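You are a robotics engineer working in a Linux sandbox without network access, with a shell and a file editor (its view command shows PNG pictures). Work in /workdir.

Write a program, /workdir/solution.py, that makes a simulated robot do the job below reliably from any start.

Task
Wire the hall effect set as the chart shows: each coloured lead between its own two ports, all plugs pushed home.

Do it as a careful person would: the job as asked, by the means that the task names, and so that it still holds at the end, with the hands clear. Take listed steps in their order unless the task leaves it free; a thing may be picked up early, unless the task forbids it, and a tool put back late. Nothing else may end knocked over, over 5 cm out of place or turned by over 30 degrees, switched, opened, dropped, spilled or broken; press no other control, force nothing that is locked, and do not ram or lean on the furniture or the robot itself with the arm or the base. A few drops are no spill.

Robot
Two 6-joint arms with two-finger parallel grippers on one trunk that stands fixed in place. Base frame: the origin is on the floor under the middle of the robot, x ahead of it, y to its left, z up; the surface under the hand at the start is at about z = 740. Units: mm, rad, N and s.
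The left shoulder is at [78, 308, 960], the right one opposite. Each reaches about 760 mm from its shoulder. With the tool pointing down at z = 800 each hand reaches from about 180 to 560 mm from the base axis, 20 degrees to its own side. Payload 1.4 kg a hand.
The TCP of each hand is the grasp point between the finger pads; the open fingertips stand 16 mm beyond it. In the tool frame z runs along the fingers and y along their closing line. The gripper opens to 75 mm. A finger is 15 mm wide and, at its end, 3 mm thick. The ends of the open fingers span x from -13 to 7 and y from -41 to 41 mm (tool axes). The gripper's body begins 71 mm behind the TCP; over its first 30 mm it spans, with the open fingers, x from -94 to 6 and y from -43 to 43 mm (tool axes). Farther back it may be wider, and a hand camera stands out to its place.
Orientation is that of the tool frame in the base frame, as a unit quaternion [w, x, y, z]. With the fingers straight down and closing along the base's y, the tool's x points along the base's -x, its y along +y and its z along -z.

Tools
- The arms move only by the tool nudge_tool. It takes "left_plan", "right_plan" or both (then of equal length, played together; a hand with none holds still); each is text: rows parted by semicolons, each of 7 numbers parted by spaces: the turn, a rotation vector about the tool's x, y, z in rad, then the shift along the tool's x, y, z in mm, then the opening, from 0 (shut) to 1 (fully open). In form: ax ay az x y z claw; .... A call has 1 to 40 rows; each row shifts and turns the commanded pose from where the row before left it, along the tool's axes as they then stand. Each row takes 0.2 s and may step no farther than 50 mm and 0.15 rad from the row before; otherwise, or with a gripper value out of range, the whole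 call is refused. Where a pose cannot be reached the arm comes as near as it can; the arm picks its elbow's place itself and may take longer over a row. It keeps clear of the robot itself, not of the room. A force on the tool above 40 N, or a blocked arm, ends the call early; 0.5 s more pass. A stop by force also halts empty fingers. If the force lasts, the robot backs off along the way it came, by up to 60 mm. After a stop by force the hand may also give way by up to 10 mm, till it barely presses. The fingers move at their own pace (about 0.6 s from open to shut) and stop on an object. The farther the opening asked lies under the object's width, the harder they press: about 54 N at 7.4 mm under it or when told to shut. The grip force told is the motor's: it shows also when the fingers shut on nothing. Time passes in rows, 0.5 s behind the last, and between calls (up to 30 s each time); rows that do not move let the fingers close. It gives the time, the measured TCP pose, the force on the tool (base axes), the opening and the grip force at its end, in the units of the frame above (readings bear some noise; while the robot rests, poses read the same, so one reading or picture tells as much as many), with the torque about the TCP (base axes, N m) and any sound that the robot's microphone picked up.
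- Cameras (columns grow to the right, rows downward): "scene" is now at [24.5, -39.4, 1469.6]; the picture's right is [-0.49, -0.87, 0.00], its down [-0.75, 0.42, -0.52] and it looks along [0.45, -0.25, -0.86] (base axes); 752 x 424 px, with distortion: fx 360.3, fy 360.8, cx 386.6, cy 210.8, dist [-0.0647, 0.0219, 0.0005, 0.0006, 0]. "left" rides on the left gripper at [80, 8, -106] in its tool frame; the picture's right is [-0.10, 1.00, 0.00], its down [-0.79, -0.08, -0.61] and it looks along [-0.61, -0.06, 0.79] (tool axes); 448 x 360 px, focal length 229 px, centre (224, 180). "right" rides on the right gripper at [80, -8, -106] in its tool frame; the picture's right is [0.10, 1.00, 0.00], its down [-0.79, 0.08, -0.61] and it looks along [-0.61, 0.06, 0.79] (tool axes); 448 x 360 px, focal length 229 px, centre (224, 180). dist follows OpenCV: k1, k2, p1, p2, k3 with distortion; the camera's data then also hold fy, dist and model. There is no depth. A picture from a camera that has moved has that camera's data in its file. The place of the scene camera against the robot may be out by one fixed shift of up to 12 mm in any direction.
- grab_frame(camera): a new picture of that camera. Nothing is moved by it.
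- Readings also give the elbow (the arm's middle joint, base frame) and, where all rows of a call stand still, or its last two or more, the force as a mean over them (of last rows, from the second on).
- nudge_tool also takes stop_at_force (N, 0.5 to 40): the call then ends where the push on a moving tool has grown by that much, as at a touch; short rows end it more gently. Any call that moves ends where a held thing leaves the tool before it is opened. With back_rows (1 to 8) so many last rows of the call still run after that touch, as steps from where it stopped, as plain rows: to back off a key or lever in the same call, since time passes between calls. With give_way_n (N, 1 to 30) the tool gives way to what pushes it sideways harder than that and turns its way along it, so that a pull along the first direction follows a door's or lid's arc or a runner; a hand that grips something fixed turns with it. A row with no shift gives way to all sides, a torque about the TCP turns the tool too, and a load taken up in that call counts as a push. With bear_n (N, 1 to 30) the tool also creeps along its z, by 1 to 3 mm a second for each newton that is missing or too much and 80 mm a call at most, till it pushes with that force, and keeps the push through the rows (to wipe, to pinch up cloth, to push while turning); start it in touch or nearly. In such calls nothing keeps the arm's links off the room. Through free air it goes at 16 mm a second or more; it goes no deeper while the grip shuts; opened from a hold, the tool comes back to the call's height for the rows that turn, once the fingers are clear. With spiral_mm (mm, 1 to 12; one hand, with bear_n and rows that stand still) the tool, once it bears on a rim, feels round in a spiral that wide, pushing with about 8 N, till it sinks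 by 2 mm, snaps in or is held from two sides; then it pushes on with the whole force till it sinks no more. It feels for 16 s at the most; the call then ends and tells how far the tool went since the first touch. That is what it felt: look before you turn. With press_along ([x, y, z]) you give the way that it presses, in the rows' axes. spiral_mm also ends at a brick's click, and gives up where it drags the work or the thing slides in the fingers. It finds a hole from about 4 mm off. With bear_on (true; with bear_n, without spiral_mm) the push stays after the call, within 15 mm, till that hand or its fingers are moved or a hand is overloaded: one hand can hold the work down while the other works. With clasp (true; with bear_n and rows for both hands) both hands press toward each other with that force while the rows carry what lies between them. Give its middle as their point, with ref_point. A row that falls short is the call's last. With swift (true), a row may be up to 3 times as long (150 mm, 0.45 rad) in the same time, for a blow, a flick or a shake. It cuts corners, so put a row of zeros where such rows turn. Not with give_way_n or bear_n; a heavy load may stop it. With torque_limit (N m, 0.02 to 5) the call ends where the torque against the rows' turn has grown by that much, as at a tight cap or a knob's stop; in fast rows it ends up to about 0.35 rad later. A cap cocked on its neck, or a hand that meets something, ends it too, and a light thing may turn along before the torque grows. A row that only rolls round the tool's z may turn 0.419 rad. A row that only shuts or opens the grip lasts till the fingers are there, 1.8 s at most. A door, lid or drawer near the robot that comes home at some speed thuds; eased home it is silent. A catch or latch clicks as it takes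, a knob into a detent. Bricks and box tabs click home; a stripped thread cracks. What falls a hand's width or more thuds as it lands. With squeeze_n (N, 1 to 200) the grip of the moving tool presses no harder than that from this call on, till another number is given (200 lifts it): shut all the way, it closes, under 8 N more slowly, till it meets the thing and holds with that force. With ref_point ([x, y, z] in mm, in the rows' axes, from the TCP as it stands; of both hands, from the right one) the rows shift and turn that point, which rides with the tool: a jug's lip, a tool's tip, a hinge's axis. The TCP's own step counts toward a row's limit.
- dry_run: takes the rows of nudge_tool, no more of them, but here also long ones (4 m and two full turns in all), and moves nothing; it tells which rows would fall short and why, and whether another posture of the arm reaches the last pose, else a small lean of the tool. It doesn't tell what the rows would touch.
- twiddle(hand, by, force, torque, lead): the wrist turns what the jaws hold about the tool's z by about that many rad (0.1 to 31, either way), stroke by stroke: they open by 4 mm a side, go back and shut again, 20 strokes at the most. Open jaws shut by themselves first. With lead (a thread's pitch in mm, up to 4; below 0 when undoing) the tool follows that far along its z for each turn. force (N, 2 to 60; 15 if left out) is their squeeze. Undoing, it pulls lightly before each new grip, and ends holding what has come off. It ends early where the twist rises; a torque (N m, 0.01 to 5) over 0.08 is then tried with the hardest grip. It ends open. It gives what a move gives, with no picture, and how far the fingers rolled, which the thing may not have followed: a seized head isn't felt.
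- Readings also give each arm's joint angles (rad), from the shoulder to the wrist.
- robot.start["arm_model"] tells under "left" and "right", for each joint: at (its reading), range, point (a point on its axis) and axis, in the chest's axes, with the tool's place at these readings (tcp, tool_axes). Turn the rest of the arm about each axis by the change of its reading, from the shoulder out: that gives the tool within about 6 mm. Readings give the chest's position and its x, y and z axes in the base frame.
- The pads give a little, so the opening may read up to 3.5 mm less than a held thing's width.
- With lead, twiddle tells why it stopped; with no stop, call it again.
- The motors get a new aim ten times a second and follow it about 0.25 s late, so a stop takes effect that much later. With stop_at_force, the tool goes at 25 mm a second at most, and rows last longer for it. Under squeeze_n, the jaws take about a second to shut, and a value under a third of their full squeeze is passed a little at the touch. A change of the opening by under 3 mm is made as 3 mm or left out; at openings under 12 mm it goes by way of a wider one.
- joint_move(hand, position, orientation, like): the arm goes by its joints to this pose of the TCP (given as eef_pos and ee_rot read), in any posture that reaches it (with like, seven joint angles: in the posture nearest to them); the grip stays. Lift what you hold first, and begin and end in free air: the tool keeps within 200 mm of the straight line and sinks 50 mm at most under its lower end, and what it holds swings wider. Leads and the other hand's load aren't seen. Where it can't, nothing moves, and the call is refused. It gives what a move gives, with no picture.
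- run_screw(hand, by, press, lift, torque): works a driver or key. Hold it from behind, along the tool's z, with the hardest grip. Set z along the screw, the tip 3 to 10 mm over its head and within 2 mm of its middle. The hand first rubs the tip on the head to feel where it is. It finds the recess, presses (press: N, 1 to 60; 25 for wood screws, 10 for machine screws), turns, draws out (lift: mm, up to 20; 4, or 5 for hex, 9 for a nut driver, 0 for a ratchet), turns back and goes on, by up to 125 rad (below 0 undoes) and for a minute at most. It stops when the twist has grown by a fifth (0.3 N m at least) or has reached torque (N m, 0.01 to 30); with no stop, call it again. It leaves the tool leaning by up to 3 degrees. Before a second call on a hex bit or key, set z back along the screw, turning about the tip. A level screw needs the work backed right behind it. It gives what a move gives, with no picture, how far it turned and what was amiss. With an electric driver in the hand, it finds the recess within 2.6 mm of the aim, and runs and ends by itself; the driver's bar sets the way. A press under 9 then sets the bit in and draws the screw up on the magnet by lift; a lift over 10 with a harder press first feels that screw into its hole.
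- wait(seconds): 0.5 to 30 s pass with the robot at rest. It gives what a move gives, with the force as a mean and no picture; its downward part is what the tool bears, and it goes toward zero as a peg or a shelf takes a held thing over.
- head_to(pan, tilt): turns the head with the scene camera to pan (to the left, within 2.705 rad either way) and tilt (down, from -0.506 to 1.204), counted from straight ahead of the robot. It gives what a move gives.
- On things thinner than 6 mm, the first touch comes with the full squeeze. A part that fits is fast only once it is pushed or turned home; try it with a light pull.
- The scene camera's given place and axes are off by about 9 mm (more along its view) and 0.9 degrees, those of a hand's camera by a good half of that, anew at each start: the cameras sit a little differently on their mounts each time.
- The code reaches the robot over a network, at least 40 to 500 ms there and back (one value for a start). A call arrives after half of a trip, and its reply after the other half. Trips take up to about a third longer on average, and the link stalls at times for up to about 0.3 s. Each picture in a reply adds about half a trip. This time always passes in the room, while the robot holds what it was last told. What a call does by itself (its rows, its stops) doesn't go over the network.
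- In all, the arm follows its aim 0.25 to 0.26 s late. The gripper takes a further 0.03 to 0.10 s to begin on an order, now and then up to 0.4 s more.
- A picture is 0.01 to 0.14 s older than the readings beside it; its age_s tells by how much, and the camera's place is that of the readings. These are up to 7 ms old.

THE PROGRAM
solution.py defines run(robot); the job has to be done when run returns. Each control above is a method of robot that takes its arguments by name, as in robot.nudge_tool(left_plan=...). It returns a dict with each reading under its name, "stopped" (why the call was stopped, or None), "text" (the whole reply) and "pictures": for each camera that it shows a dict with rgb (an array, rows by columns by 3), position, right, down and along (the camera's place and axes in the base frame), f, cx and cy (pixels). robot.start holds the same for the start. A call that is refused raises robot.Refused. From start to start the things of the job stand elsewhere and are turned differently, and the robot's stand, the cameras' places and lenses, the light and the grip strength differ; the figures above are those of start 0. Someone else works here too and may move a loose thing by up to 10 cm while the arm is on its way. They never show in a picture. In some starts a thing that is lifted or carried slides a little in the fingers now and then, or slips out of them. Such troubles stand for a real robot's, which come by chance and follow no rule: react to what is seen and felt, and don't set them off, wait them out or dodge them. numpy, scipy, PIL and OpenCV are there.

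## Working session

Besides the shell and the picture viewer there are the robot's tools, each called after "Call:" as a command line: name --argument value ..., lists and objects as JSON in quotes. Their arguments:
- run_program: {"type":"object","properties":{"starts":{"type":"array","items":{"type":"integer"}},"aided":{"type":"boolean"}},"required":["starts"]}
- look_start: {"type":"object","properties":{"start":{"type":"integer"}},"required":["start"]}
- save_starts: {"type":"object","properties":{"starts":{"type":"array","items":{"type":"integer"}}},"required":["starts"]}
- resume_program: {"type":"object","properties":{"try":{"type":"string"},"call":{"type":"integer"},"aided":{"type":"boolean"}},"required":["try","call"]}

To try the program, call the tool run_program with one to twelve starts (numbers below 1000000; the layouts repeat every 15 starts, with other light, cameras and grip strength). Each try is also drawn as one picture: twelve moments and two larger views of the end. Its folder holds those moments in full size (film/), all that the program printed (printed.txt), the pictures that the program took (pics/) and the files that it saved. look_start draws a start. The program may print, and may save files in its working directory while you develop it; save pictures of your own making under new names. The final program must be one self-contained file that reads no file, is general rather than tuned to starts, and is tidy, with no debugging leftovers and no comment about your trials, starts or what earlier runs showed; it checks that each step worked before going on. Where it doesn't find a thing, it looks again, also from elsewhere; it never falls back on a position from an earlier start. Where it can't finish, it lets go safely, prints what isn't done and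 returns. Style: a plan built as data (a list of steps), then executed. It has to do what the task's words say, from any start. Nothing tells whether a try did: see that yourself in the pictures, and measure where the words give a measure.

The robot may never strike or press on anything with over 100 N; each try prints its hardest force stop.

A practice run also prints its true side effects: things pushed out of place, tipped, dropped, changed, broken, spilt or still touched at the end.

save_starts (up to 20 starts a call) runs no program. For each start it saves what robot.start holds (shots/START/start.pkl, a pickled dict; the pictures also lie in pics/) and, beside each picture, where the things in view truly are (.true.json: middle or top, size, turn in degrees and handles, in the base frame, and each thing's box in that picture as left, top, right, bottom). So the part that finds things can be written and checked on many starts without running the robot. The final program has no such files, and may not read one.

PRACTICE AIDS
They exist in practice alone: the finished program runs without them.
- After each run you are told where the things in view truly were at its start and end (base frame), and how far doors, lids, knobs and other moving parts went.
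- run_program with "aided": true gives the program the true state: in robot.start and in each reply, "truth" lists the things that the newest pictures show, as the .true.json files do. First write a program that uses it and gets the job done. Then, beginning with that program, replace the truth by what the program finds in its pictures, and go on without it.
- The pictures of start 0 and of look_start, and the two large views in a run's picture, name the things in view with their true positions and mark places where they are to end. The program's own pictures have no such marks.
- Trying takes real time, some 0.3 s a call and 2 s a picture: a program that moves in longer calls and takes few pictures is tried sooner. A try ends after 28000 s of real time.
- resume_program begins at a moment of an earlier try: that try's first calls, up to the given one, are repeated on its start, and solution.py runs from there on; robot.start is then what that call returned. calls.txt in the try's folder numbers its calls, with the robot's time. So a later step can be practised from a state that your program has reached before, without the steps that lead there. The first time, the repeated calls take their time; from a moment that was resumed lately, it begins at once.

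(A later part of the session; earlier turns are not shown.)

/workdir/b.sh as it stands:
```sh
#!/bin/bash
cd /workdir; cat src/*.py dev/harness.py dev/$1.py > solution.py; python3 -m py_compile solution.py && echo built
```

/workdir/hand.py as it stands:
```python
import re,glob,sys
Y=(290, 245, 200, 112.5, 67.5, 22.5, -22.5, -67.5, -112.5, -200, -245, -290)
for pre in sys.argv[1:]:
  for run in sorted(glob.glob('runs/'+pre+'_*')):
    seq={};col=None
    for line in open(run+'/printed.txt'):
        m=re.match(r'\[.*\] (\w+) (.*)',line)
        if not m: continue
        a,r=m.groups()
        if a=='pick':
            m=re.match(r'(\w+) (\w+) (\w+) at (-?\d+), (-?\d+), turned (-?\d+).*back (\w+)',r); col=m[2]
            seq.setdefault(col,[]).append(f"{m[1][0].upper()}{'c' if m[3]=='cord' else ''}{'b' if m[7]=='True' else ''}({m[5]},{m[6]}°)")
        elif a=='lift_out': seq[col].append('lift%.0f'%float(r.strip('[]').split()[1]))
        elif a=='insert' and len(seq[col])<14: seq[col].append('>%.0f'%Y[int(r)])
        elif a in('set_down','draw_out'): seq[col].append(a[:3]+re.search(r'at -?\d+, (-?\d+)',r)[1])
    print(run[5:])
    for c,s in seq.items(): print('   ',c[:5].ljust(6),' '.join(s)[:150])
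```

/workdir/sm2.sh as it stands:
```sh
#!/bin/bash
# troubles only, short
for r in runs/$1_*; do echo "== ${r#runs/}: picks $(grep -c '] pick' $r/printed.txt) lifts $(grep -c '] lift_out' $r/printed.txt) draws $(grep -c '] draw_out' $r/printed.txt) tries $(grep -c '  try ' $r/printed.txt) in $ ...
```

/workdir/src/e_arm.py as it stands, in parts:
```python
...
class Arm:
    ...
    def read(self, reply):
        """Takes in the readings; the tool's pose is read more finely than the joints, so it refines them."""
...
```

View /workdir/v/a.png

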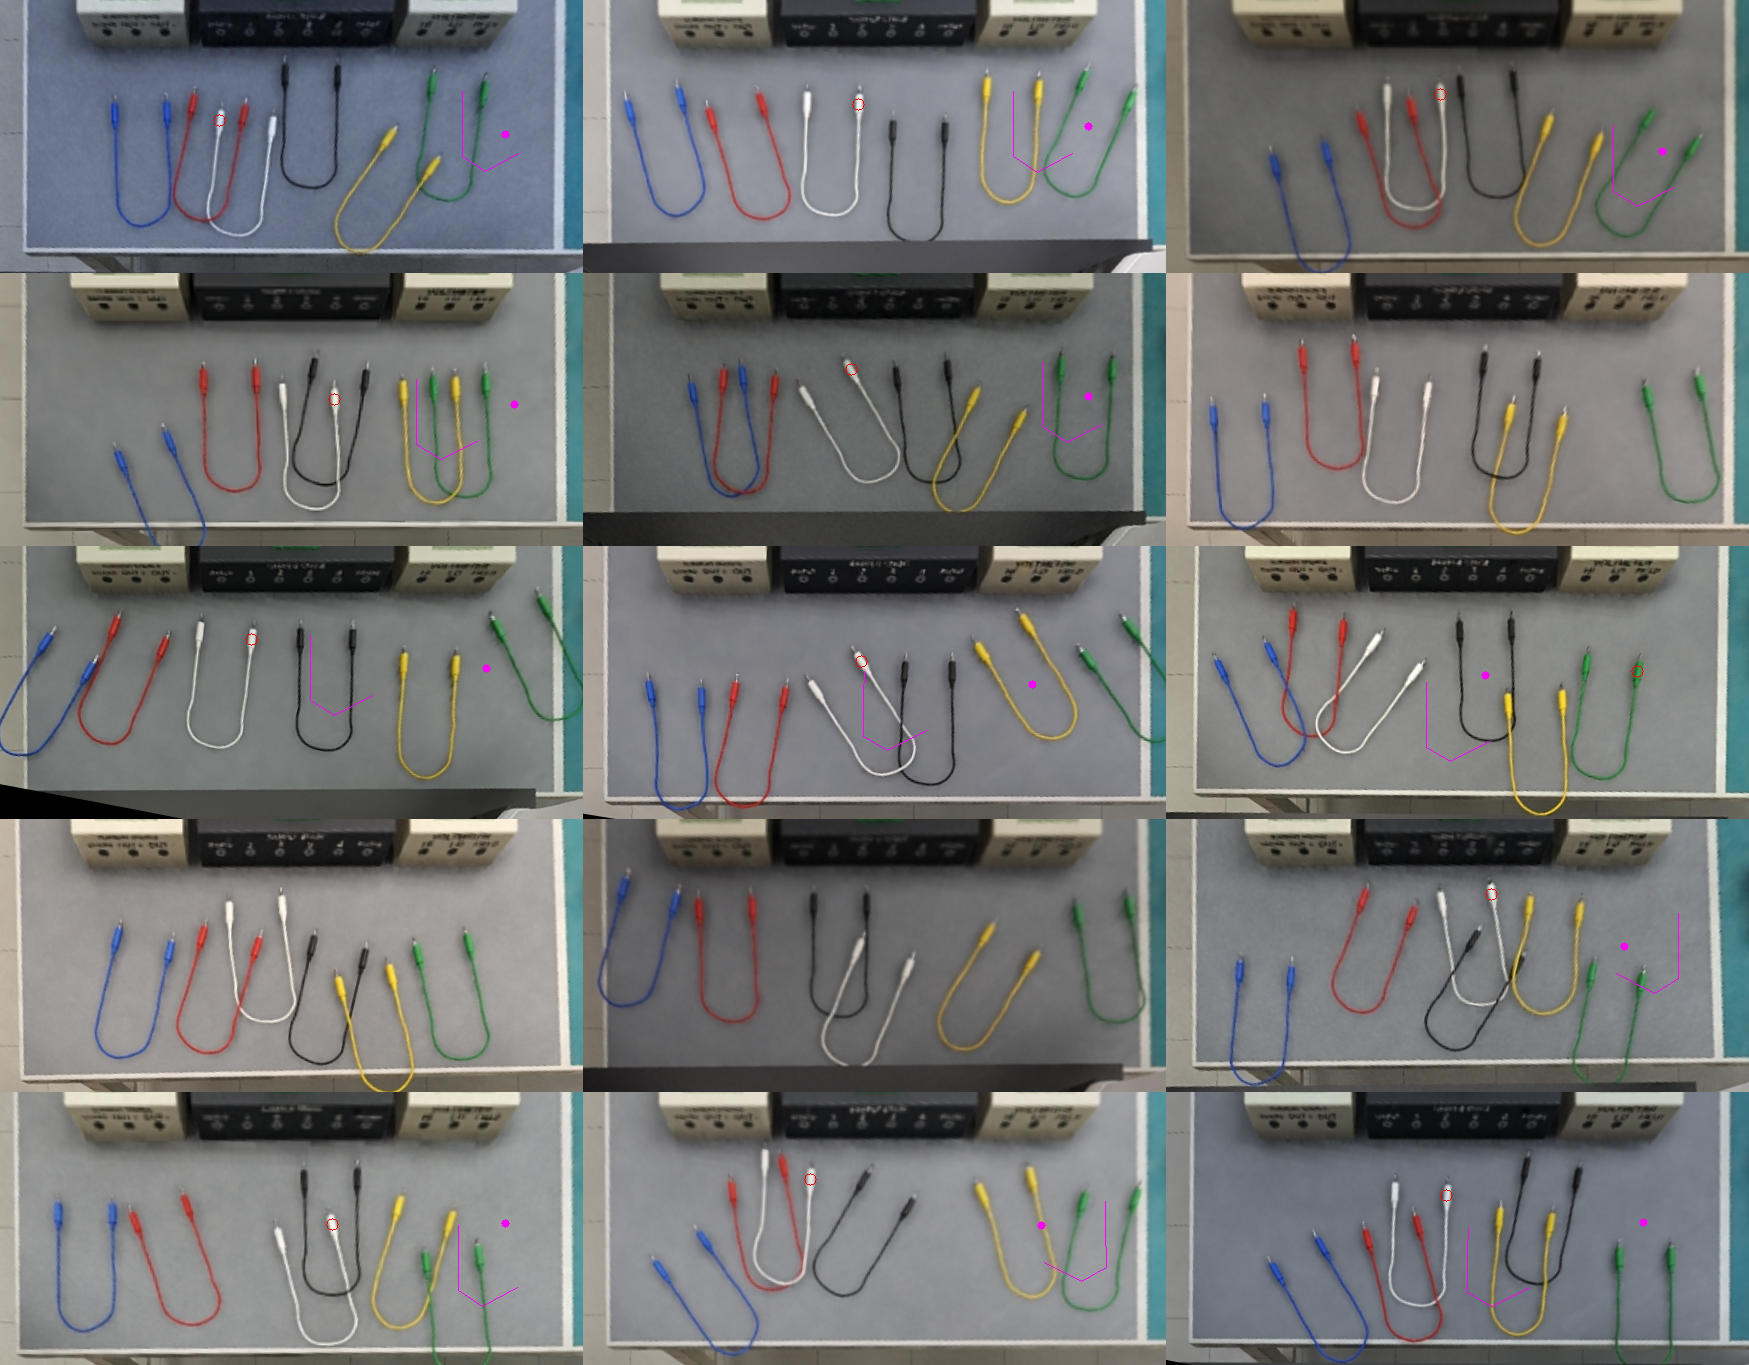

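```bash
cd /workdir && python3 off.py 035_109:313:blue:2,6,5,9 ; ./b.sh m1 && rm -rf keep/src_037 && cp -r src keep/src_037
```

```text
035_109:313:blue:2,6,5,9 [509.5 -60.5] [blue plug at -126, -113, turned -50, blue plug at -146, 190, turned 54]
   direct [('pick', 'right blue plug at -126, -113, turned -50 lead 0.0 tilt 0.5 back False risk 0.7 cost 2.9')] 7
   direct [('pick', 'right blue plug at -126, -113, turned -50 lead 0.0 tilt 0.5 back False risk 0.7 cost 2.9')] 10
   direct [('pick', 'right blue plug at -126, -113, turned -50 lead 0.0 tilt 0.4 back False risk 0.7 cost 3.5')] 7
   -> [('pick', 'right blue plug at -126, -113, turned -50 lead 0.0 tilt 0.5 back False risk 0.7 cost 2.9'), ('lift_out', array([ -74., -289.,  465.])), ('insert', 7)] 4.2s
built
```

Call:
run_program --starts '[112,113,114,115,116,117,118,119,120,121,122,123]' --aided true

```text
start 112: the program ran to its end; ended at 1024 s after 495 calls; force stops 0; side effects: none; picture: runs/038_start112/film.png
truly, at the start (base frame, mm): blue lead middle [279.0, 204.0, 742.0]; blue plug middle [399.0, 251.0, 745.0], turned -81.0 degrees; blue plug middle [388.0, 168.0, 745.0], turned -89.0 degrees; red lead middle [281.0, 96.0, 743.0]; red plug middle [398.0, 115.0, 745.0], turned -101.0 degrees; red plug middle [389.0, 35.0, 745.0], turned -101.0 degrees; white lead middle [327.0, -113.0, 743.0]; white plug middle [400.0, -14.0, 745.0], turned -58.0 degrees; white plug middle [446.0, -88.0, 745.0], turned -57.0 degrees; black lead middle [316.0, -195.0, 743.0]; black plug middle [430.0, -159.0, 745.0], turned -94.0 degrees; black plug middle [430.0, -235.0, 745.0], turned -90.0 degrees; yellow lead middle [387.0, -378.0, 743.0]; yellow plug middle [461.0, -281.0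, 745.0], turned -58.0 degrees; yellow plug middle [507.0, -353.0, 745.0], turned -58.0 degrees; green lead middle [382.0, -553.0, 743.0]
truly, at the end (base frame, mm): blue lead middle [436.0, -268.0, 758.0]; blue plug middle [543.0, -178.0, 776.0], turned -90.0 degrees; blue plug middle [543.0, -355.0, 776.0], turned -90.0 degrees; red lead middle [436.0, 48.0, 757.0]; red plug middle [543.0, 135.0, 776.0], turned -90.0 degrees; red plug middle [543.0, -43.0, 776.0], turned -90.0 degrees; white lead middle [437.0, -312.0, 757.0]; white plug middle [543.0, -223.0, 776.0], turned -90.0 degrees; white plug middle [543.0, -400.0, 776.0], turned -90.0 degrees; black lead middle [443.0, -21.0, 760.0]; black plug middle [543.0, -133.0, 776.0], turned 90.0 degrees; black plug middle [543.0, 90.0, 776.0], turned 90.0 degrees; yellow lead middle [443.0, -198.0, 757.0]; yellow plug middle [543.0, -88.0, 776.0], turned -90.0 degrees; yellow plug middle [543.0, -310.0, 776.0], turned -90.0 degrees; green lead middle [439.0, 99.0, 766.0]
                                                                                                                                                                                                                                                                                                                                                                                                                                                                                                                                                                                                                                                                                                                                                                                                                                                                                                                                                                                                                                                                                                                                                                                                                                                                                                                                                                                                         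                                                                                                                                                                                                                                                                                                                                                                                                                                                                                                                                                                                                                                                                                                                                                                                                                                                                                                                                                                                                                                                                                                                                                            
FILLED 12 time 1023 calls 495

start 113: the program ran to its end; ended at 995 s after 566 calls; force stops 0; side effects: none; picture: runs/038_start113/film.png
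truly, at the start (base frame, mm): blue lead middle [336.0, 244.0, 744.0]; blue plug middle [427.0, 331.0, 745.0], turned -65.0 degrees; blue plug middle [455.0, 248.0, 746.0], turned -64.0 degrees; red lead middle [386.0, 180.0, 743.0]; red plug middle [508.0, 211.0, 745.0], turned -94.0 degrees; red plug middle [492.0, 128.0, 745.0], turned -95.0 degrees; white lead middle [354.0, 108.0, 743.0]; white plug middle [471.0, 74.0, 745.0], turned -125.0 degrees; white plug middle [422.0, 6.0, 745.0], turned -126.0 degrees; black lead middle [379.0, -113.0, 743.0]; black plug middle [492.0, -65.0, 745.0], turned -87.0 degrees; black plug middle [496.0, -150.0, 745.0], turned -87.0 degrees; yellow lead middle [261.0, -199.0, 743.0]; yellow plug middle [372.0, -146.0, 746.0], turned -86.0 degrees; yellow plug middle [378.0, -235.0, 745.0], turned -86.0 degrees; green lead middle [319.0, -302.0, 743.0]
truly, at the end (base frame, mm): blue lead middle [504.0, -234.0, 777.0]; blue plug middle [543.0, -128.0, 776.0], turned -90.0 degrees; blue plug middle [543.0, -305.0, 776.0], turned -91.0 degrees; red lead middle [438.0, 86.0, 764.0]; red plug middle [543.0, 7.0, 776.0], turned 90.0 degrees; red plug middle [543.0, 185.0, 776.0], turned -90.0 degrees; white lead middle [459.0, -250.0, 760.0]; white plug middle [543.0, -350.0, 776.0], turned -91.0 degrees; white plug middle [543.0, -173.0, 776.0], turned -90.0 degrees; black lead middle [445.0, 33.0, 760.0]; black plug middle [543.0, -83.0, 776.0], turned -90.0 degrees; black plug middle [543.0, 140.0, 776.0], turned 89.0 degrees; yellow lead middle [443.0, -151.0, 757.0]; yellow plug middle [543.0, -38.0, 776.0], turned -90.0 degrees; yellow plug middle [543.0, -260.0, 776.0], turned -90.0 degrees; green lead middle [439.0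, 138.0, 769.0]
                                                                                                                                                                                                                                                                                                                                                                                                                                                                                                                                                                                                                                                                                                                                                                                                                                                                                                                                                                                                                                                                                                                                                                                                                                                                                                                                                                                                                                                                                                                                                                                                                                                                                                                                                                                                                                                                                                                                                                                                                                                                                                                                                                                                                                                                                                                                                                                                                                                                                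                                                                                      
FILLED 12 time 995 calls 566

start 114: the program ran to its end; ended at 857 s after 435 calls; force stops 0; side effects: none; picture: runs/038_start114/film.png
truly, at the start (base frame, mm): blue lead middle [322.0, 158.0, 743.0]; blue plug middle [443.0, 170.0, 745.0], turned -105.0 degrees; blue plug middle [422.0, 88.0, 745.0], turned -105.0 degrees; red lead middle [327.0, 26.0, 743.0]; red plug middle [445.0, 35.0, 745.0], turned -106.0 degrees; red plug middle [427.0, -51.0, 745.0], turned -108.0 degrees; white lead middle [374.0, -60.0, 743.0]; white plug middle [483.0, -8.0, 745.0], turned -90.0 degrees; white plug middle [492.0, -93.0, 745.0], turned -86.0 degrees; black lead middle [307.0, -151.0, 743.0]; black plug middle [428.0, -139.0, 745.0], turned -105.0 degrees; black plug middle [406.0, -222.0, 745.0], turned -105.0 degrees; yellow lead middle [259.0, -248.0, 743.0]; yellow plug middle [362.0, -181.0, 746.0], turned -77.0 degrees; yellow plug middle [380.0, -264.0, 745.0], turned -77.0 degrees; green lead middle [308.0, -372.0, 743.0]
truly, at the end (base frame, mm): blue lead middle [438.0, -275.0, 761.0]; blue plug middle [543.0, -355.0, 776.0], turned 90.0 degrees; blue plug middle [543.0, -178.0, 776.0], turned -90.0 degrees; red lead middle [436.0, 45.0, 757.0]; red plug middle [543.0, 135.0, 776.0], turned -90.0 degrees; red plug middle [543.0, -43.0, 776.0], turned -90.0 degrees; white lead middle [438.0, -319.0, 764.0]; white plug middle [543.0, -400.0, 776.0], turned 90.0 degrees; white plug middle [543.0, -223.0, 776.0], turned -90.0 degrees; black lead middle [442.0, -20.0, 760.0]; black plug middle [543.0, 90.0, 776.0], turned -90.0 degrees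; black plug middle [543.0, -133.0, 776.0], turned -90.0 degrees; yellow lead middle [441.0, -199.0, 770.0]; yellow plug middle [543.0, -88.0, 776.0], turned -90.0 degrees; yellow plug middle [543.0, -310.0, 776.0], turned -90.0 degrees; green lead middle [437.0, 89.0, 757.0]
                                                                                                                                                                                                                                                                                                                                                                                                                                                                                                                                                                                                                                                                                                                                                                                                                                                                                                                                                                                                                                                                                                                                                                                                                                                                                                                                                                                                                                                                                                                                                                                                                                                                                                                                                                                                                                                                                                                                                                                                                                                                                                                                                                                                           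                                                                                                                                                                                                                                                                                                                                                           
FILLED 12 time 856 calls 435

start 115: the program ran to its end; ended at 1014 s after 510 calls; force stops 1, the hardest at 40 N; side effects: none; picture: runs/038_start115/film.png
truly, at the start (base frame, mm): blue lead middle [351.0, 282.0, 743.0]; blue plug middle [472.0, 290.0, 745.0], turned -106.0 degrees; blue plug middle [448.0, 209.0, 745.0], turned -106.0 degrees; red lead middle [325.0, 125.0, 743.0]; red plug middle [438.0, 172.0, 745.0], turned -88.0 degrees; red plug middle [441.0, 87.0, 745.0], turned -88.0 degrees; white lead middle [250.0, -80.0, 743.0]; white plug middle [372.0, -83.0, 745.0], turned -113.0 degrees; white plug middle [340.0, -163.0, 745.0], turned -112.0 degrees; black lead middle [332.0, -53.0, 743.0]; black plug middle [447.0, -12.0, 745.0], turned -91.0 degrees; black plug middle [445.0, -97.0, 745.0], turned -90.0 degrees; yellow lead middle [276.0, -269.0, 743.0]; yellow plug middle [396.0, -292.0, 745.0], turned -121.0 degrees; yellow plug middle [351.0, -364.0, 745.0], turned -121.0 degrees; green lead middle [319.0, -498.0, 743.0]
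truly, at the end (base frame, mm): blue lead middle [408.0, -276.0, 762.0]; blue plug middle [493.0, -355.0, 776.0], turned -90.0 degrees; blue plug middle [493.0, -178.0, 776.0], turned -90.0 degrees; red lead middle [387.0, 48.0, 756.0]; red plug middle [493.0, 135.0, 776.0], turned -90.0 degrees; red plug middle [493.0, -43.0, 776.0], turned -90.0 degrees; white lead middle [386.0, -309.0, 758.0]; white plug middle [493.0, -223.0, 776.0], turned -90.0 degrees; white plug middle [493.0, -400.0, 776.0], turned -90.0 degrees; black lead middle [393.0, -21.0, 757.0]; black plug middle [493.0, 90.0, 776.0], turned -90.0 degrees; black plug middle [493.0, -133.0, 776.0], turned -90.0 degrees; yellow lead middle [393.0, -199.0, 756.0]; yellow plug middle [493.0, -88.0, 776.0], turned -90.0 degrees; yellow plug middle [493.0, -310.0, 776.0], turned -90.0 degrees; green lead middle [407.0, 95.0, 762.0]
                                                                                                                                                                                                                                                                                                                                                                                                                                                                                                                                                                                                                                                                                                                                                                                                                                                                                                                                                                                                                                                                                                                                                                                                                                                                                                                                                                                                                                                                                                                                                 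                                                                                                                                                                                                                                                                                                                                                                                                                                                                                                                                                                                                                                                                                                                                                                                                                                                                                                                                                                                                                    
FILLED 12 time 1014 calls 510

start 116: the program ran to its end; ended at 1199 s after 569 calls; force stops 1, the hardest at 40 N; side effects: none; picture: runs/038_start116/film.png
truly, at the start (base frame, mm): blue lead middle [261.0, 218.0, 742.0]; blue plug middle [379.0, 248.0, 745.0], turned -96.0 degrees; blue plug middle [370.0, 164.0, 745.0], turned -96.0 degrees; red lead middle [378.0, 43.0, 743.0]; red plug middle [500.0, 43.0, 745.0], turned -110.0 degrees; red plug middle [470.0, -37.0, 745.0], turned -110.0 degrees; white lead middle [387.0, -146.0, 743.0]; white plug middle [494.0, -87.0, 745.0], turned -81.0 degrees; white plug middle [507.0, -171.0, 745.0], turned -81.0 degrees; black lead middle [311.0, -117.0, 744.0]; black plug middle [431.0, -140.0, 746.0], turned -122.0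 degrees; black plug middle [387.0, -213.0, 746.0], turned -121.0 degrees; yellow lead middle [369.0, -258.0, 745.0]; yellow plug middle [486.0, -233.0, 745.0], turned -98.0 degrees; yellow plug middle [475.0, -317.0, 745.0], turned -98.0 degrees; green lead middle [252.0, -354.0, 742.0]
truly, at the end (base frame, mm): blue lead middle [437.0, -270.0, 758.0]; blue plug middle [543.0, -178.0, 776.0], turned -90.0 degrees; blue plug middle [543.0, -355.0, 776.0], turned -91.0 degrees; red lead middle [436.0, 46.0, 758.0]; red plug middle [543.0, 135.0, 776.0], turned -90.0 degrees; red plug middle [543.0, -43.0, 776.0], turned -90.0 degrees; white lead middle [436.0, -310.0, 757.0]; white plug middle [543.0, -223.0, 776.0], turned -90.0 degrees; white plug middle [543.0, -400.0, 776.0], turned -90.0 degrees; black lead middle [446.0, -25.0, 759.0]; black plug middle [543.0, -133.0, 776.0], turned 90.0 degrees; black plug middle [543.0, 90.0, 776.0], turned -90.0 degrees; yellow lead middle [444.0, -199.0, 758.0]; yellow plug middle [543.0, -88.0, 776.0], turned -90.0 degrees; yellow plug middle [543.0, -310.0, 776.0], turned -90.0 degrees; green lead middle [444.0, 103.0, 767.0]
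                                                                                                                                                                                                                                                                                                                                                                                                                                                                                                                                                                                                                                                                                                                                                                                                                                                                                                                                                                                                                                                                                                                                                                                                                                                                                                                                                                                                                                                                                                                                                                                                                                                                                                                                                                                                                                                                                                                                                                                                                                                                                                                                                                                                                                                                                                                                                                                                                                                                                                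                                                                     
FILLED 12 time 1198 calls 569

start 117: the program ran to its end; ended at 764 s after 489 calls; force stops 1, the hardest at 40 N; side effects: none; picture: runs/038_start117/film.png
truly, at the start (base frame, mm): blue lead middle [327.0, 316.0, 743.0]; blue plug middle [442.0, 357.0, 745.0], turned -91.0 degrees; blue plug middle [441.0, 272.0, 745.0], turned -91.0 degrees; red lead middle [332.0, 159.0, 743.0]; red plug middle [427.0, 236.0, 745.0], turned -71.0 degrees; red plug middle [454.0, 156.0, 745.0], turned -71.0 degrees; white lead middle [300.0, -59.0, 743.0]; white plug middle [401.0, 10.0, 745.0], turned -76.0 degrees; white plug middle [422.0, -73.0, 745.0], turned -76.0 degrees; black lead middle [379.0, -73.0, 743.0]; black plug middle [492.0, -30.0, 745.0], turned -88.0 degrees; black plug middle [495.0, -114.0, 745.0], turned -91.0 degrees; yellow lead middle [329.0, -188.0, 743.0]; yellow plug middle [450.0, -179.0, 745.0], turned -106.0 degrees; yellow plug middle [427.0, -261.0, 745.0], turned -106.0 degrees; green lead middle [254.0, -276.0, 742.0]
truly, at the end (base frame, mm): blue lead middle [459.0, -177.0, 762.0]; blue plug middle [543.0, -255.0, 776.0], turned -90.0 degrees; blue plug middle [543.0, -78.0, 776.0], turned -90.0 degrees; red lead middle [437.0, 147.0, 757.0]; red plug middle [543.0, 235.0, 776.0], turned -90.0 degrees; red plug middle [543.0, 57.0, 776.0], turned -90.0 degrees; white lead middle [436.0, -213.0, 757.0]; white plug middle [543.0, -123.0, 776.0], turned -90.0 degrees; white plug middle [543.0, -300.0, 776.0], turned -90.0 degrees; black lead middle [442.0, 79.0, 758.0]; black plug middle [543.0, 190.0, 776.0], turned -90.0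 degrees; black plug middle [543.0, -33.0, 776.0], turned -90.0 degrees; yellow lead middle [443.0, -101.0, 757.0]; yellow plug middle [543.0, 12.0, 776.0], turned -90.0 degrees; yellow plug middle [543.0, -210.0, 776.0], turned -90.0 degrees; green lead middle [436.0, 187.0, 758.0]
                                                                                                                                                                                                                                                                                                                                                                                                                                                                                                                                                                                                                                                                                                                                                                                                                                                                                                                                                                                                                                                                                                                                                                                                                                                                                                                                                                                                                                                                                                                                                                                                                                                                                                                                                                                                                                                                                                                                                                                                                                                                                                                                                                                                    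                                                                                                                                                                                                                                                                                                                                                                  
FILLED 12 time 764 calls 489

start 118: the program ran to its end; ended at 705 s after 449 calls; force stops 0; side effects: none; picture: runs/038_start118/film.png
truly, at the start (base frame, mm): blue lead middle [273.0, 139.0, 742.0]; blue plug middle [345.0, 238.0, 745.0], turned -56.0 degrees; blue plug middle [392.0, 168.0, 745.0], turned -56.0 degrees; red lead middle [379.0, 57.0, 743.0]; red plug middle [471.0, 120.0, 745.0], turned -83.0 degrees; red plug middle [511.0, 38.0, 745.0], turned -79.0 degrees; white lead middle [392.0, 41.0, 743.0]; white plug middle [521.0, 67.0, 745.0], turned -92.0 degrees; white plug middle [490.0, -7.0, 745.0], turned -95.0 degrees; black lead middle [369.0, -70.0, 743.0]; black plug middle [489.0, -93.0, 745.0], turned -121.0 degrees; black plug middle [445.0, -166.0, 745.0], turned -121.0 degrees; yellow lead middle [369.0, -357.0, 743.0]; yellow plug middle [466.0, -284.0, 745.0], turned -68.0 degrees; yellow plug middle [492.0, -364.0, 745.0], turned -76.0 degrees; green lead middle [344.0, -470.0, 743.0]
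truly, at the end (base frame, mm): blue lead middle [438.0, -273.0, 766.0]; blue plug middle [543.0, -355.0, 776.0], turned 90.0 degrees; blue plug middle [543.0, -178.0, 776.0], turned -90.0 degrees; red lead middle [436.0, 46.0, 757.0]; red plug middle [543.0, 135.0, 776.0], turned -90.0 degrees; red plug middle [543.0, -43.0, 776.0], turned -90.0 degrees; white lead middle [436.0, -311.0, 759.0]; white plug middle [543.0, -223.0, 776.0], turned -90.0 degrees; white plug middle [543.0, -400.0, 776.0], turned -90.0 degrees; black lead middle [443.0, -21.0, 758.0]; black plug middle [543.0, 90.0, 776.0], turned -90.0 degrees; black plug middle [543.0, -133.0, 776.0], turned -90.0 degrees; yellow lead middle [446.0, -192.0, 760.0]; yellow plug middle [543.0, -310.0, 776.0], turned -90.0 degrees; yellow plug middle [543.0, -88.0, 776.0], turned 89.0 degrees; green lead middle [438.0, 98.0, 767.0]
                                                                                                                                                                                                                                                                                                                                                                                                                                                                                                                                                                                                                                                                                                                                                                                                                                                                                                                                                                                                                                                                                                                                                                                                                                                                                                                                                                                                                                                                                                                                                   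                                                                                                                                                                                                                                                                                                                                                                                                                                                                                                                                                                                                                                                                                                                                                                                                                                                                                                                                                                                                                   
FILLED 12 time 705 calls 449

start 119: the program ran to its end; ended at 776 s after 485 calls; force stops 3, the hardest at 40 N; side effects: none; picture: runs/038_start119/film.png
truly, at the start (base frame, mm): blue lead middle [259.0, 91.0, 742.0]; blue plug middle [338.0, 184.0, 745.0], turned -61.0 degrees; blue plug middle [380.0, 110.0, 745.0], turned -61.0 degrees; red lead middle [293.0, -35.0, 744.0]; red plug middle [392.0, 35.0, 745.0], turned -75.0 degrees; red plug middle [415.0, -47.0, 745.0], turned -76.0 degrees; white lead middle [351.0, -49.0, 743.0]; white plug middle [468.0, -10.0, 745.0], turned -92.0 degrees; white plug middle [463.0, -95.0, 745.0], turned -92.0 degrees; black lead middle [388.0, -243.0, 743.0]; black plug middle [509.0, -223.0, 745.0], turned -101.0 degrees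; black plug middle [492.0, -307.0, 745.0], turned -100.0 degrees; yellow lead middle [308.0, -212.0, 743.0]; yellow plug middle [427.0, -180.0, 745.0], turned -94.0 degrees; yellow plug middle [418.0, -264.0, 745.0], turned -99.0 degrees; green lead middle [249.0, -418.0, 742.0]
truly, at the end (base frame, mm): blue lead middle [436.0, -267.0, 757.0]; blue plug middle [543.0, -178.0, 776.0], turned -90.0 degrees; blue plug middle [543.0, -355.0, 776.0], turned -90.0 degrees; red lead middle [437.0, 46.0, 757.0]; red plug middle [543.0, 135.0, 776.0], turned -90.0 degrees; red plug middle [543.0, -43.0, 776.0], turned -90.0 degrees; white lead middle [436.0, -313.0, 757.0]; white plug middle [543.0, -223.0, 775.0], turned -90.0 degrees; white plug middle [543.0, -400.0, 776.0], turned -90.0 degrees; black lead middle [442.0, -22.0, 758.0]; black plug middle [543.0, 90.0, 776.0], turned -90.0 degrees; black plug middle [543.0, -133.0, 776.0], turned -90.0 degrees; yellow lead middle [443.0, -199.0, 758.0]; yellow plug middle [543.0, -88.0, 776.0], turned -90.0 degrees; yellow plug middle [543.0, -310.0, 776.0], turned -90.0 degrees; green lead middle [436.0, 90.0, 758.0]
                                                                                                                                                                                                                                                                                                                                                                                                                                                                                                                                                                                                                                                                                                                                                                                                                                                                                                                                                                                                                                                                                                                                                                                                                                                        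                                                                                                                                                                                                                                                                                                                                                                                                                                                                                                                                                                                                                                                                                                                                                                                                                                                                                                                                                                                                                                                                                                                                                                                                                                                                                                              
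FILLED 12 time 776 calls 485

start 120: the program ran to its end; ended at 805 s after 472 calls; force stops 3, the hardest at 40 N; side effects: none; picture: runs/038_start120/film.png
truly, at the start (base frame, mm): blue lead middle [335.0, 130.0, 743.0]; blue plug middle [448.0, 176.0, 745.0], turned -88.0 degrees; blue plug middle [450.0, 91.0, 745.0], turned -88.0 degrees; red lead middle [342.0, 29.0, 743.0]; red plug middle [463.0, 48.0, 745.0], turned -101.0 degrees; red plug middle [446.0, -35.0, 745.0], turned -101.0 degrees; white lead middle [318.0, -25.0, 743.0]; white plug middle [436.0, 4.0, 745.0], turned -97.0 degrees; white plug middle [426.0, -81.0, 745.0], turned -97.0 degrees; black lead middle [395.0, -143.0, 743.0]; black plug middle [510.0, -101.0, 745.0], turned -91.0 degrees; black plug middle [509.0, -186.0, 745.0], turned -91.0 degrees; yellow lead middle [289.0, -243.0, 743.0]; yellow plug middle [408.0, -271.0, 745.0], turned -124.0 degrees; yellow plug middle [361.0, -342.0, 746.0], turned -123.0 degrees; green lead middle [376.0, -367.0, 743.0]
truly, at the end (base frame, mm): blue lead middle [502.0, -284.0, 775.0]; blue plug middle [543.0, -178.0, 776.0], turned -90.0 degrees; blue plug middle [543.0, -355.0, 776.0], turned -90.0 degrees; red lead middle [437.0, 50.0, 757.0]; red plug middle [543.0, 135.0, 776.0], turned -90.0 degrees; red plug middle [543.0, -43.0, 776.0], turned -90.0 degrees; white lead middle [436.0, -312.0, 758.0]; white plug middle [543.0, -223.0, 776.0], turned -90.0 degrees; white plug middle [543.0, -400.0, 776.0], turned -90.0 degrees; black lead middle [442.0, -21.0, 758.0]; black plug middle [543.0, 90.0, 776.0], turned -90.0 degrees; black plug middle [543.0, -133.0, 776.0], turned -90.0 degrees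; yellow lead middle [443.0, -199.0, 758.0]; yellow plug middle [543.0, -88.0, 776.0], turned -90.0 degrees; yellow plug middle [543.0, -310.0, 776.0], turned -90.0 degrees; green lead middle [436.0, 89.0, 758.0]
                                                                                                                                                                                                                                                                                                                                                                                                                                                                                                                                                                                                                                                                                                                                                                                                                                                                                                                                                                                                                                                                                                                                                                                                                                                                                                                                                                                                                                                                                                                                                                                                                                                                                                                                                                                                                                                                                                                                                                                                                                                                                                                                                                                                                                                                           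                                                                                                                                                                                                                                                                                           
FILLED 12 time 804 calls 472

start 121: the program ran to its end; ended at 837 s after 495 calls; force stops 0; side effects: none; picture: runs/038_start121/film.png
truly, at the start (base frame, mm): blue lead middle [303.0, 270.0, 743.0]; blue plug middle [404.0, 339.0, 745.0], turned -76.0 degrees; blue plug middle [424.0, 256.0, 745.0], turned -76.0 degrees; red lead middle [293.0, 134.0, 743.0]; red plug middle [390.0, 207.0, 745.0], turned -74.0 degrees; red plug middle [414.0, 125.0, 745.0], turned -74.0 degrees; white lead middle [299.0, 14.0, 743.0]; white plug middle [415.0, 51.0, 745.0], turned -93.0 degrees; white plug middle [412.0, -34.0, 745.0], turned -93.0 degrees; black lead middle [253.0, -126.0, 743.0]; black plug middle [370.0, -88.0, 745.0], turned -92.0 degrees; black plug middle [366.0, -173.0, 745.0], turned -92.0 degrees; yellow lead middle [321.0, -278.0, 743.0]; yellow plug middle [438.0, -242.0, 745.0], turned -93.0 degrees; yellow plug middle [433.0, -327.0, 745.0], turned -93.0 degrees; green lead middle [328.0, -394.0, 743.0]
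truly, at the end (base frame, mm): blue lead middle [386.0, -217.0, 760.0]; blue plug middle [493.0, -128.0, 776.0], turned -90.0 degrees; blue plug middle [493.0, -305.0, 776.0], turned -90.0 degrees; red lead middle [387.0, 96.0, 755.0]; red plug middle [493.0, 185.0, 776.0], turned -90.0 degrees; red plug middle [493.0, 7.0, 776.0], turned -90.0 degrees; white lead middle [387.0, -263.0, 757.0]; white plug middle [493.0, -173.0, 776.0], turned -90.0 degrees; white plug middle [493.0, -350.0, 776.0], turned -90.0 degrees; black lead middle [423.0, 27.0, 772.0]; black plug middle [493.0, 140.0, 776.0], turned 91.0 degrees; black plug middle [493.0, -82.0, 776.0], turned -90.0 degrees; yellow lead middle [393.0, -149.0, 757.0]; yellow plug middle [493.0, -38.0, 776.0], turned -90.0 degrees; yellow plug middle [493.0, -260.0, 776.0], turned -90.0 degrees; green lead middle [406.0, 143.0, 763.0]
                                                                                                                                                                                                                                                                                                                                                                                                                                                                                                                                                                                                                                                                                                                                                                                                                                                                                                                                                                                                                                                                                                                                                                                                                                                                                                                                                                                                                                                                                                                                                    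                                                                                                                                                                                                                                                                                                                                                                                                                                                                                                                                                                                                                                                                                                                                                                                                                                                                                                                                                                                                                  
FILLED 12 time 836 calls 495

start 122: the program ran to its end; ended at 847 s after 498 calls; force stops 1, the hardest at 42 N; side effects: none; picture: runs/038_start122/film.png
truly, at the start (base frame, mm): blue lead middle [269.0, 215.0, 742.0]; blue plug middle [370.0, 283.0, 745.0], turned -77.0 degrees; blue plug middle [390.0, 200.0, 745.0], turned -77.0 degrees; red lead middle [337.0, 72.0, 743.0]; red plug middle [436.0, 144.0, 745.0], turned -72.0 degrees; red plug middle [459.0, 64.0, 745.0], turned -79.0 degrees; white lead middle [366.0, 59.0, 743.0]; white plug middle [481.0, 103.0, 745.0], turned -90.0 degrees; white plug middle [480.0, 17.0, 745.0], turned -85.0 degrees; black lead middle [385.0, -69.0, 743.0]; black plug middle [494.0, -15.0, 745.0], turned -84.0 degrees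; black plug middle [503.0, -99.0, 745.0], turned -84.0 degrees; yellow lead middle [309.0, -154.0, 743.0]; yellow plug middle [431.0, -154.0, 745.0], turned -110.0 degrees; yellow plug middle [402.0, -233.0, 745.0], turned -110.0 degrees; green lead middle [321.0, -292.0, 743.0]
truly, at the end (base frame, mm): blue lead middle [503.0, -184.0, 775.0]; blue plug middle [543.0, -78.0, 776.0], turned -90.0 degrees; blue plug middle [543.0, -255.0, 776.0], turned -90.0 degrees; red lead middle [436.0, 144.0, 758.0]; red plug middle [543.0, 235.0, 776.0], turned -90.0 degrees; red plug middle [543.0, 57.0, 776.0], turned -90.0 degrees; white lead middle [436.0, -212.0, 758.0]; white plug middle [543.0, -123.0, 776.0], turned -90.0 degrees; white plug middle [543.0, -300.0, 776.0], turned -90.0 degrees; black lead middle [444.0, 88.0, 763.0]; black plug middle [543.0, 190.0, 776.0], turned -90.0 degrees; black plug middle [543.0, -32.0, 776.0], turned -90.0 degrees; yellow lead middle [445.0, -95.0, 770.0]; yellow plug middle [543.0, 12.0, 776.0], turned -90.0 degrees; yellow plug middle [543.0, -210.0, 776.0], turned -90.0 degrees; green lead middle [440.0, 207.0, 766.0]
                                                                                                                                                                                                                                                                                                                                                                                                                                                                                                                                                                                                                                                                                                                                                                                                                                                                                                                                                                                                                                                                                                                                                                                                                                                           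                                                                                                                                                                                                                                                                                                                                                                                                                                                                                                                                                                                                                                                                                                                                                                                                                                                                                                                                                                                                                                                                                                                                                                                                                                                                                                           
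FILLED 12 time 847 calls 498

start 123: the program ran to its end; ended at 791 s after 448 calls; force stops 0; side effects: none; picture: runs/038_start123/film.png
truly, at the start (base frame, mm): blue lead middle [238.0, 185.0, 741.0]; blue plug middle [329.0, 267.0, 745.0], turned -68.0 degrees; blue plug middle [360.0, 189.0, 745.0], turned -68.0 degrees; red lead middle [347.0, 86.0, 743.0]; red plug middle [460.0, 133.0, 745.0], turned -88.0 degrees; red plug middle [463.0, 48.0, 745.0], turned -88.0 degrees; white lead middle [318.0, -42.0, 743.0]; white plug middle [436.0, 4.0, 745.0], turned -85.0 degrees; white plug middle [428.0, -80.0, 745.0], turned -87.0 degrees; black lead middle [357.0, -64.0, 743.0]; black plug middle [478.0, -45.0, 745.0], turned -102.0 degrees; black plug middle [459.0, -129.0, 745.0], turned -98.0 degrees; yellow lead middle [329.0, -241.0, 743.0]; yellow plug middle [440.0, -190.0, 745.0], turned -86.0 degrees; yellow plug middle [447.0, -275.0, 745.0], turned -86.0 degrees; green lead middle [337.0, -288.0, 743.0]
truly, at the end (base frame, mm): blue lead middle [436.0, -166.0, 758.0]; blue plug middle [543.0, -78.0, 776.0], turned -90.0 degrees; blue plug middle [543.0, -255.0, 776.0], turned -90.0 degrees; red lead middle [438.0, 149.0, 754.0]; red plug middle [543.0, 235.0, 776.0], turned -90.0 degrees; red plug middle [543.0, 57.0, 776.0], turned -90.0 degrees; white lead middle [436.0, -210.0, 757.0]; white plug middle [543.0, -122.0, 776.0], turned -90.0 degrees; white plug middle [543.0, -300.0, 776.0], turned -90.0 degrees; black lead middle [443.0, 80.0, 758.0]; black plug middle [543.0, 190.0, 776.0], turned -90.0 degrees; black plug middle [543.0, -32.0, 776.0], turned -90.0 degrees; yellow lead middle [443.0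, -99.0, 757.0]; yellow plug middle [543.0, 12.0, 776.0], turned -90.0 degrees; yellow plug middle [543.0, -210.0, 776.0], turned -90.0 degrees; green lead middle [476.0, 207.0, 770.0]
                                                                                                                                                                                                                                                                                                                                                                                                                                                                                                                                                                                                                                                                                                                                                                                                                                                                                                                                                                                                                                                                                                                                                                                                                                                                                                                                                                                                                                                                                                                                                                                                                                                                                                                                                                                                                                                                                                                                                                                                                                                                                                                                                                                                                                                                                                       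                                                                                                                                                                                                                                                               
FILLED 12 time 791 calls 448
```

```bash
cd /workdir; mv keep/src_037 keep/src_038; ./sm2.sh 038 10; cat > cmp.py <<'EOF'
import glob,re,sys
for pre in sys.argv[1:]:
    R=[open(r+'/printed.txt').read() for r in sorted(glob.glob(f'runs/{pre}_*'))]; T='\n'.join(R); n=len(R)
    c=lambda p:len(re.findall(p,T))
    print(pre,n,*[f'{k} {c(p)/n:.2f}' for k,p in dict(picks=r'\] pick',lifts=r'\] lift_out',draws=r'\] draw_out',downs=r'\] set_down',close='too close',tug=r'lead:.*(held back|left the|blocked|force on)',reseat=r'\] reseat',over=r'\] start_over',clear=r'\] clear',thud='heard: thud',again='press_again',trouble=r'\w lead: ').items()],'time',sorted(int(x) for x in re.findall(r'FILLED \d+ time (\d+)',T)))
EOF
python3 cmp.py 025 028 030 034 038
```

```text
== 038_start112: picks 16 lifts 5 draws 2 tries 12 in 12 close 0 again 2
    astray #298 left now [ 2. -1.  4.]
    astray #302 left now [ 2. -0.  3.]
green lead: the green plug at -155, 198, turned -140 is not there
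    astray #397 right now [ 1. -1. -4.]
== 038_start113: picks 22 lifts 8 draws 2 tries 15 in 13 close 4 again 0
green lead: the hand is held back by 32 mm
    astray #313 right now [-1.  2. -2.]
    astray #323 right now [1. 3. 7.]
green lead: the fingers closed to 1.1 mm on the green plug at -161, 194, turned 80
[584 #336] start_over 3
    astray #339 left now [ 1. -2. -4.]
    348 heard: pop
    pull -7:14.5 -9:14.1 -12:11.9 -15:-86.4 OUT 
yellow lead: the yellow plug at -60, -80, turned -35 is not there
    astray #558 right now [-1. -1. -1.]
== 038_start114: picks 14 lifts 5 draws 1 tries 13 in 12 close 1 again 0
    astray #302 left now [ 2.  0. -1.]
== 038_start115: picks 13 lifts 5 draws 0 tries 21 in 12 close 0 again 1
    astray #206 right now [-6.  0.  5.]
    astray #375 left now [ 0. -1.  3.]
    astray #447 right now [-1. -3. -4.]
== 038_start116: picks 26 lifts 6 draws 3 tries 15 in 13 close 7 again 0
black lead: the black plug at -73, -41, turned -43 is not there
    astray #219 right now [-3. -1. -6.]
    astray #276 right now [-0. -0.  1.]
green lead: the fingers closed to 4.9 mm on the green cord at -170, 94, turned 101
green lead: the green plug at -163, 62, turned -84 is not there
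[676 #325] start_over 3
    334 heard: pop
    pull -7:16.4 -9:13.3 -12:-63.5 OUT 
    astray #564 right now [ 2.  1. -2.]
== 038_start117: picks 14 lifts 3 draws 0 tries 15 in 12 close 0 again 2
    astray #25 right now [ 0. -0.  1.]
    astray #69 left now [ 2. -1.  0.]
    astray #177 right now [-2. -3. -8.]
    MOVED #389 white FIELD None -> [542.0, -300.0, 776.0]
    MOVED #417 white PROBE None -> [542.0, -122.0, 776.0]
    MOVED #447 white PROBE 542.0 -> [543.0, -123.0, 776.0]
    MOVED #472 white FIELD 542.0 -> [543.0, -300.0, 776.0]
== 038_start118: picks 13 lifts 4 draws 0 tries 13 in 12 close 0 again 1
    astray #102 left now [-0. -1.  1.]
    astray #143 left now [ 1. -1.  3.]
    astray #292 right now [3. 3. 6.]
== 038_start119: picks 13 lifts 5 draws 0 tries 15 in 12 close 0 again 1
    astray #82 right now [-2. -3. -6.]
    astray #136 right now [-1.  0. -1.]
    astray #243 right now [-3. -0.  1.]
    home 14:10.2(-7) 17:10.6(-6) 20:11.1(-6) 22:10.9(-6) 24:11.2(-6) UNSEATED
    pull -3:10.4(-8) STAYS ([535.0, -222.0, 775.0], -92.0, 91)
white lead: the plug stands in port PROBE short of home
[652 #416] reseat 8
    MOVED #433 white PROBE None -> [542.0, -223.0, 775.0]
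    MOVED #463 white PROBE 542.0 -> [543.0, -223.0, 776.0]
== 038_start120: picks 13 lifts 4 draws 0 tries 17 in 12 close 0 again 1
    astray #75 left now [-4.  1. -6.]
    astray #177 left now [-3.  2. -3.]
    210 stopped (right hand): the force on the tool passed its limit at 40 N (the readings are from after th
    astray #381 right now [-6. -2.  2.]
== 038_start121: picks 15 lifts 6 draws 2 tries 14 in 12 close 0 again 1
    astray #175 right now [-0. -0. -4.]
    astray #355 right now [ 2. -0.  1.]
    astray #417 right now [-0.  2.  3.]
    astray #426 right now [ 0. -3. -7.]
== 038_start122: picks 17 lifts 5 draws 2 tries 14 in 12 close 1 again 0
    astray #186 left now [4. 0. 2.]
    astray #421 right now [-0. -0. -5.]
== 038_start123: picks 15 lifts 3 draws 0 tries 16 in 12 close 0 again 0
black lead: the black plug at -115, -70, turned -71 cannot be taken as it lies
    astray #155 left now [ 0. -2.  1.]
025 12 picks 23.25 lifts 5.00 draws 2.42 downs 1.83 close 3.08 tug 0.50 reseat 5.33 over 0.00 clear 0.00 thud 0.00 again 1.75 trouble 13.33 time [755, 795, 858, 892, 914, 959, 962, 1173, 1202, 1788, 2161, 6502]
028 12 picks 21.75 lifts 5.33 draws 2.50 downs 2.08 close 2.83 tug 1.08 reseat 0.50 over 0.00 clear 0.08 thud 0.17 again 0.25 trouble 7.83 time [802, 823, 844, 878, 919, 937, 980, 1018, 1065, 1214, 1360, 1813]
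030 12 picks 15.75 lifts 5.25 draws 1.25 downs 0.67 close 1.58 tug 0.17 reseat 0.42 over 0.00 clear 0.00 thud 0.08 again 0.33 trouble 2.67 time [655, 719, 806, 806, 828, 842, 854, 868, 871, 904, 936, 970]
034 12 picks 18.75 lifts 5.92 draws 2.42 downs 1.58 close 2.17 tug 1.00 reseat 0.17 over 0.17 clear 0.00 thud 0.08 again 0.83 trouble 4.83 time [752, 765, 812, 854, 863, 897, 1038, 1072, 1112, 1195, 1298, 1340]
038 12 picks 15.92 lifts 4.92 draws 1.00 downs 1.33 close 1.08 tug 0.17 reseat 0.08 over 0.17 clear 0.00 thud 0.00 again 0.75 trouble 2.00 time [705, 764, 776, 791, 804, 836, 847, 856, 995, 1014, 1023, 1198]
```

```bash
cd /workdir && python3 hand.py 038 | cut -c1-130
```

```text
038_start112
    white  R(20,33°) lift15 set-255 Rc(-123,-1°) dra-210 R(-218,-3°) lift-179 >-290 R(-204,34°) >-112
    red    L(225,-11°) >245 L(136,-51°) >68
    black  R(-79,-23°) lift78 >-22 L(34,17°) >200
    yello  R(-242,31°) >-200 R(-167,18°) >22
    blue   L(361,10°) lift-9 >-68 R(-49,30°) >-245
    green  R(-339,36°) lift250 >112 Rb(198,-140°) Rc(124,76°) dra241 L(298,58°) >290
038_start113
    white  L(70,-36°) lift25 >-112 R(56,31°) >-290
    red    L(124,-25°) lift40 >245 L(59,-63°) >68
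    black  R(-1,2°) lift80 >-22 L(67,60°) >200
    green  R(-294,-9°) lift133 set-299 R(37,78°) lift185 >112 R(167,114°) R(167,114°) Rc(72,63°) dra164 set76 Lb(174,120°) set210 
    yello  R(-80,-35°) R(-173,-59°) lift1 >-200 Rc(-31,39°) dra-30 R(-7,35°) >22
    blue   L(388,25°) lift-7 >-68 R(39,90°) >-245
038_start114
    blue   R(203,-12°) lift-244 >-68 R(-246,-43°) >-245
    red    L(150,-14°) >245 R(63,-35°) >68
    green  R(-285,10°) lift213 >112 L(214,47°) Rc(168,53°) dra142 L(169,17°) >290
    white  R(18,3°) lift-293 >-112 R(-257,-34°) >-290
    black  L(-28,-12°) lift7 >200 R(14,-39°) >-22
    yello  R(-60,0°) lift-97 >22 R(-105,-41°) >-200
038_start115
    yello  R(-250,-33°) >-200 R(-165,-18°) >22
    blue   L(320,-17°) lift130 >-68 R(125,49°) >-245
    white  R(30,-23°) lift-278 >-112 R(-313,-39°) >-290
    black  L(102,-1°) lift21 >200 R(80,-26°) >-22
    red    L(283,2°) lift68 >245 Rb(118,-35°) set60 L(61,-57°) >68
    green  R(-324,10°) lift219 >112 R(193,79°) >290
038_start116
    white  R(-59,7°) lift-162 set-285 R(-286,-23°) lift-212 >-290 R(-230,45°) >-112
    red    L(154,-19°) >245 R(76,-31°) >68
    black  R(-41,-43°) Lc(-50,-57°) dra-15 L(-55,-35°) lift7 >200 R(37,-60°) >-22
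    yello  R(-204,-9°) >-200 R(-117,-7°) >22
    green  R(-222,-12°) lift250 >112 R(202,86°) Rc(142,89°) R(201,85°) Rc(94,101°) L(62,-84°) Rc(142,96°) lift307 >112 L(320,41°) 
    blue   L(359,-5°) lift-9 >-68 R(-44,82°) R(-44,82°) Rc(-143,62°) dra-75 R(-29,54°) Rc(-99,19°) dra-210 R(-188,15°) >-245
038_start117
    white  R(-68,14°) lift-268 set-345 R(-343,-21°) >-290 R(-209,19°) >-112
    red    L(245,22°) >245 L(161,5°) >68
    black  L(-23,11°) >200 R(-81,-60°) >-22
    yello  R(-252,-15°) >-200 R(-160,-13°) >22
    blue   L(283,1°) lift-110 >-68 R(-1,30°) >-245
    green  R(-302,5°) lift156 >112 R(142,90°) set120 L(141,50°) >290
038_start118
    white  R(104,-7°) lift-261 set-360 R(-233,-3°) >-112 R(-362,-60°) >-290
    red    R(147,13°) >68 L(234,26°) >245
    black  R(-54,-31°) >-22 L(19,-31°) >200
    yello  R(-175,22°) lift-17 >-200 R(-60,39°) >22
    blue   R(278,34°) lift-211 >-68 R(-221,-34°) >-245
    green  R(-341,-14°) lift250 >112 L(251,70°) >290
038_start119
    white  R(16,-2°) lift-16 set-300 R(-293,-18°) lift-249 >-290 R(-237,24°) >-112
    red    R(46,10°) >68 L(161,43°) >245
    black  R(-196,-10°) lift171 >-22 L(137,11°) >200
    yello  R(-155,7°) >-200 R(-59,43°) >22
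    blue   R(296,30°) lift-228 >-68 R(-228,-54°) >-245
    green  R(-349,0°) lift250 >112 L(210,60°) >290
038_start120
    white  R(31,-7°) lift-276 set-345 R(-351,-25°) lift-211 >-290 R(-204,24°) >-112
    red    L(159,-12°) >245 R(74,-37°) >68
    black  R(-73,1°) >-22 L(12,-17°) >200
    yello  R(-226,-34°) >-200 R(-127,15°) >22
    blue   L(285,1°) lift-9 >-68 R(46,106°) >-245
    green  R(-310,-9°) lift266 >112 L(235,60°) >290
038_start121
    white  R(27,-3°) lift-223 set-360 R(-359,-19°) lift-77 >-290 Rc(-184,47°) dra-90 R(-82,19°) >-112
    red    L(267,17°) >245 L(177,-3°) >68
    black  R(-111,-1°) lift189 >-22 R(55,96°) >200
    yello  R(-267,-3°) lift3 >-200 R(-12,51°) >22
    blue   L(400,13°) lift8 >-68 Rc(-87,65°) dra-225 R(-239,-23°) >-245
    green  R(-340,-17°) lift201 >112 R(203,85°) >290
038_start122
    white  R(29,3°) lift-280 set-330 R(-340,-22°) lift-203 >-290 R(-181,38°) >-112
    red    L(45,2°) >68 L(155,18°) >245
    black  R(-88,5°) >-22 Lc(20,-13°) dra45 L(64,6°) >200
    yello  L(-140,-21°) lift-98 >22 R(-40,-38°) >-200
    blue   L(294,12°) lift-7 >-68 R(23,98°) >-245
    green  R(-376,-33°) lift21 >112 L(42,-47°) >290 set36 L(30,-89°) Lc(89,-110°) dra285 L(247,-12°) >290
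038_start123
    white  R(-69,2°) lift-137 set-360 R(-359,-5°) >-290 R(-160,70°) >-112
    red    L(58,2°) >68 L(144,6°) >245
    black  L(-35,-6°) >200 R(-83,-66°) L(-83,-66°) >-22
    yello  R(-263,3°) >-200 R(-163,-6°) >22
    green  R(-312,2°) lift20 >112 L(19,-75°) >290
    blue   L(277,22°) lift-141 >-68 L(-105,-85°) set-90 R(-92,-2°) >-245
```

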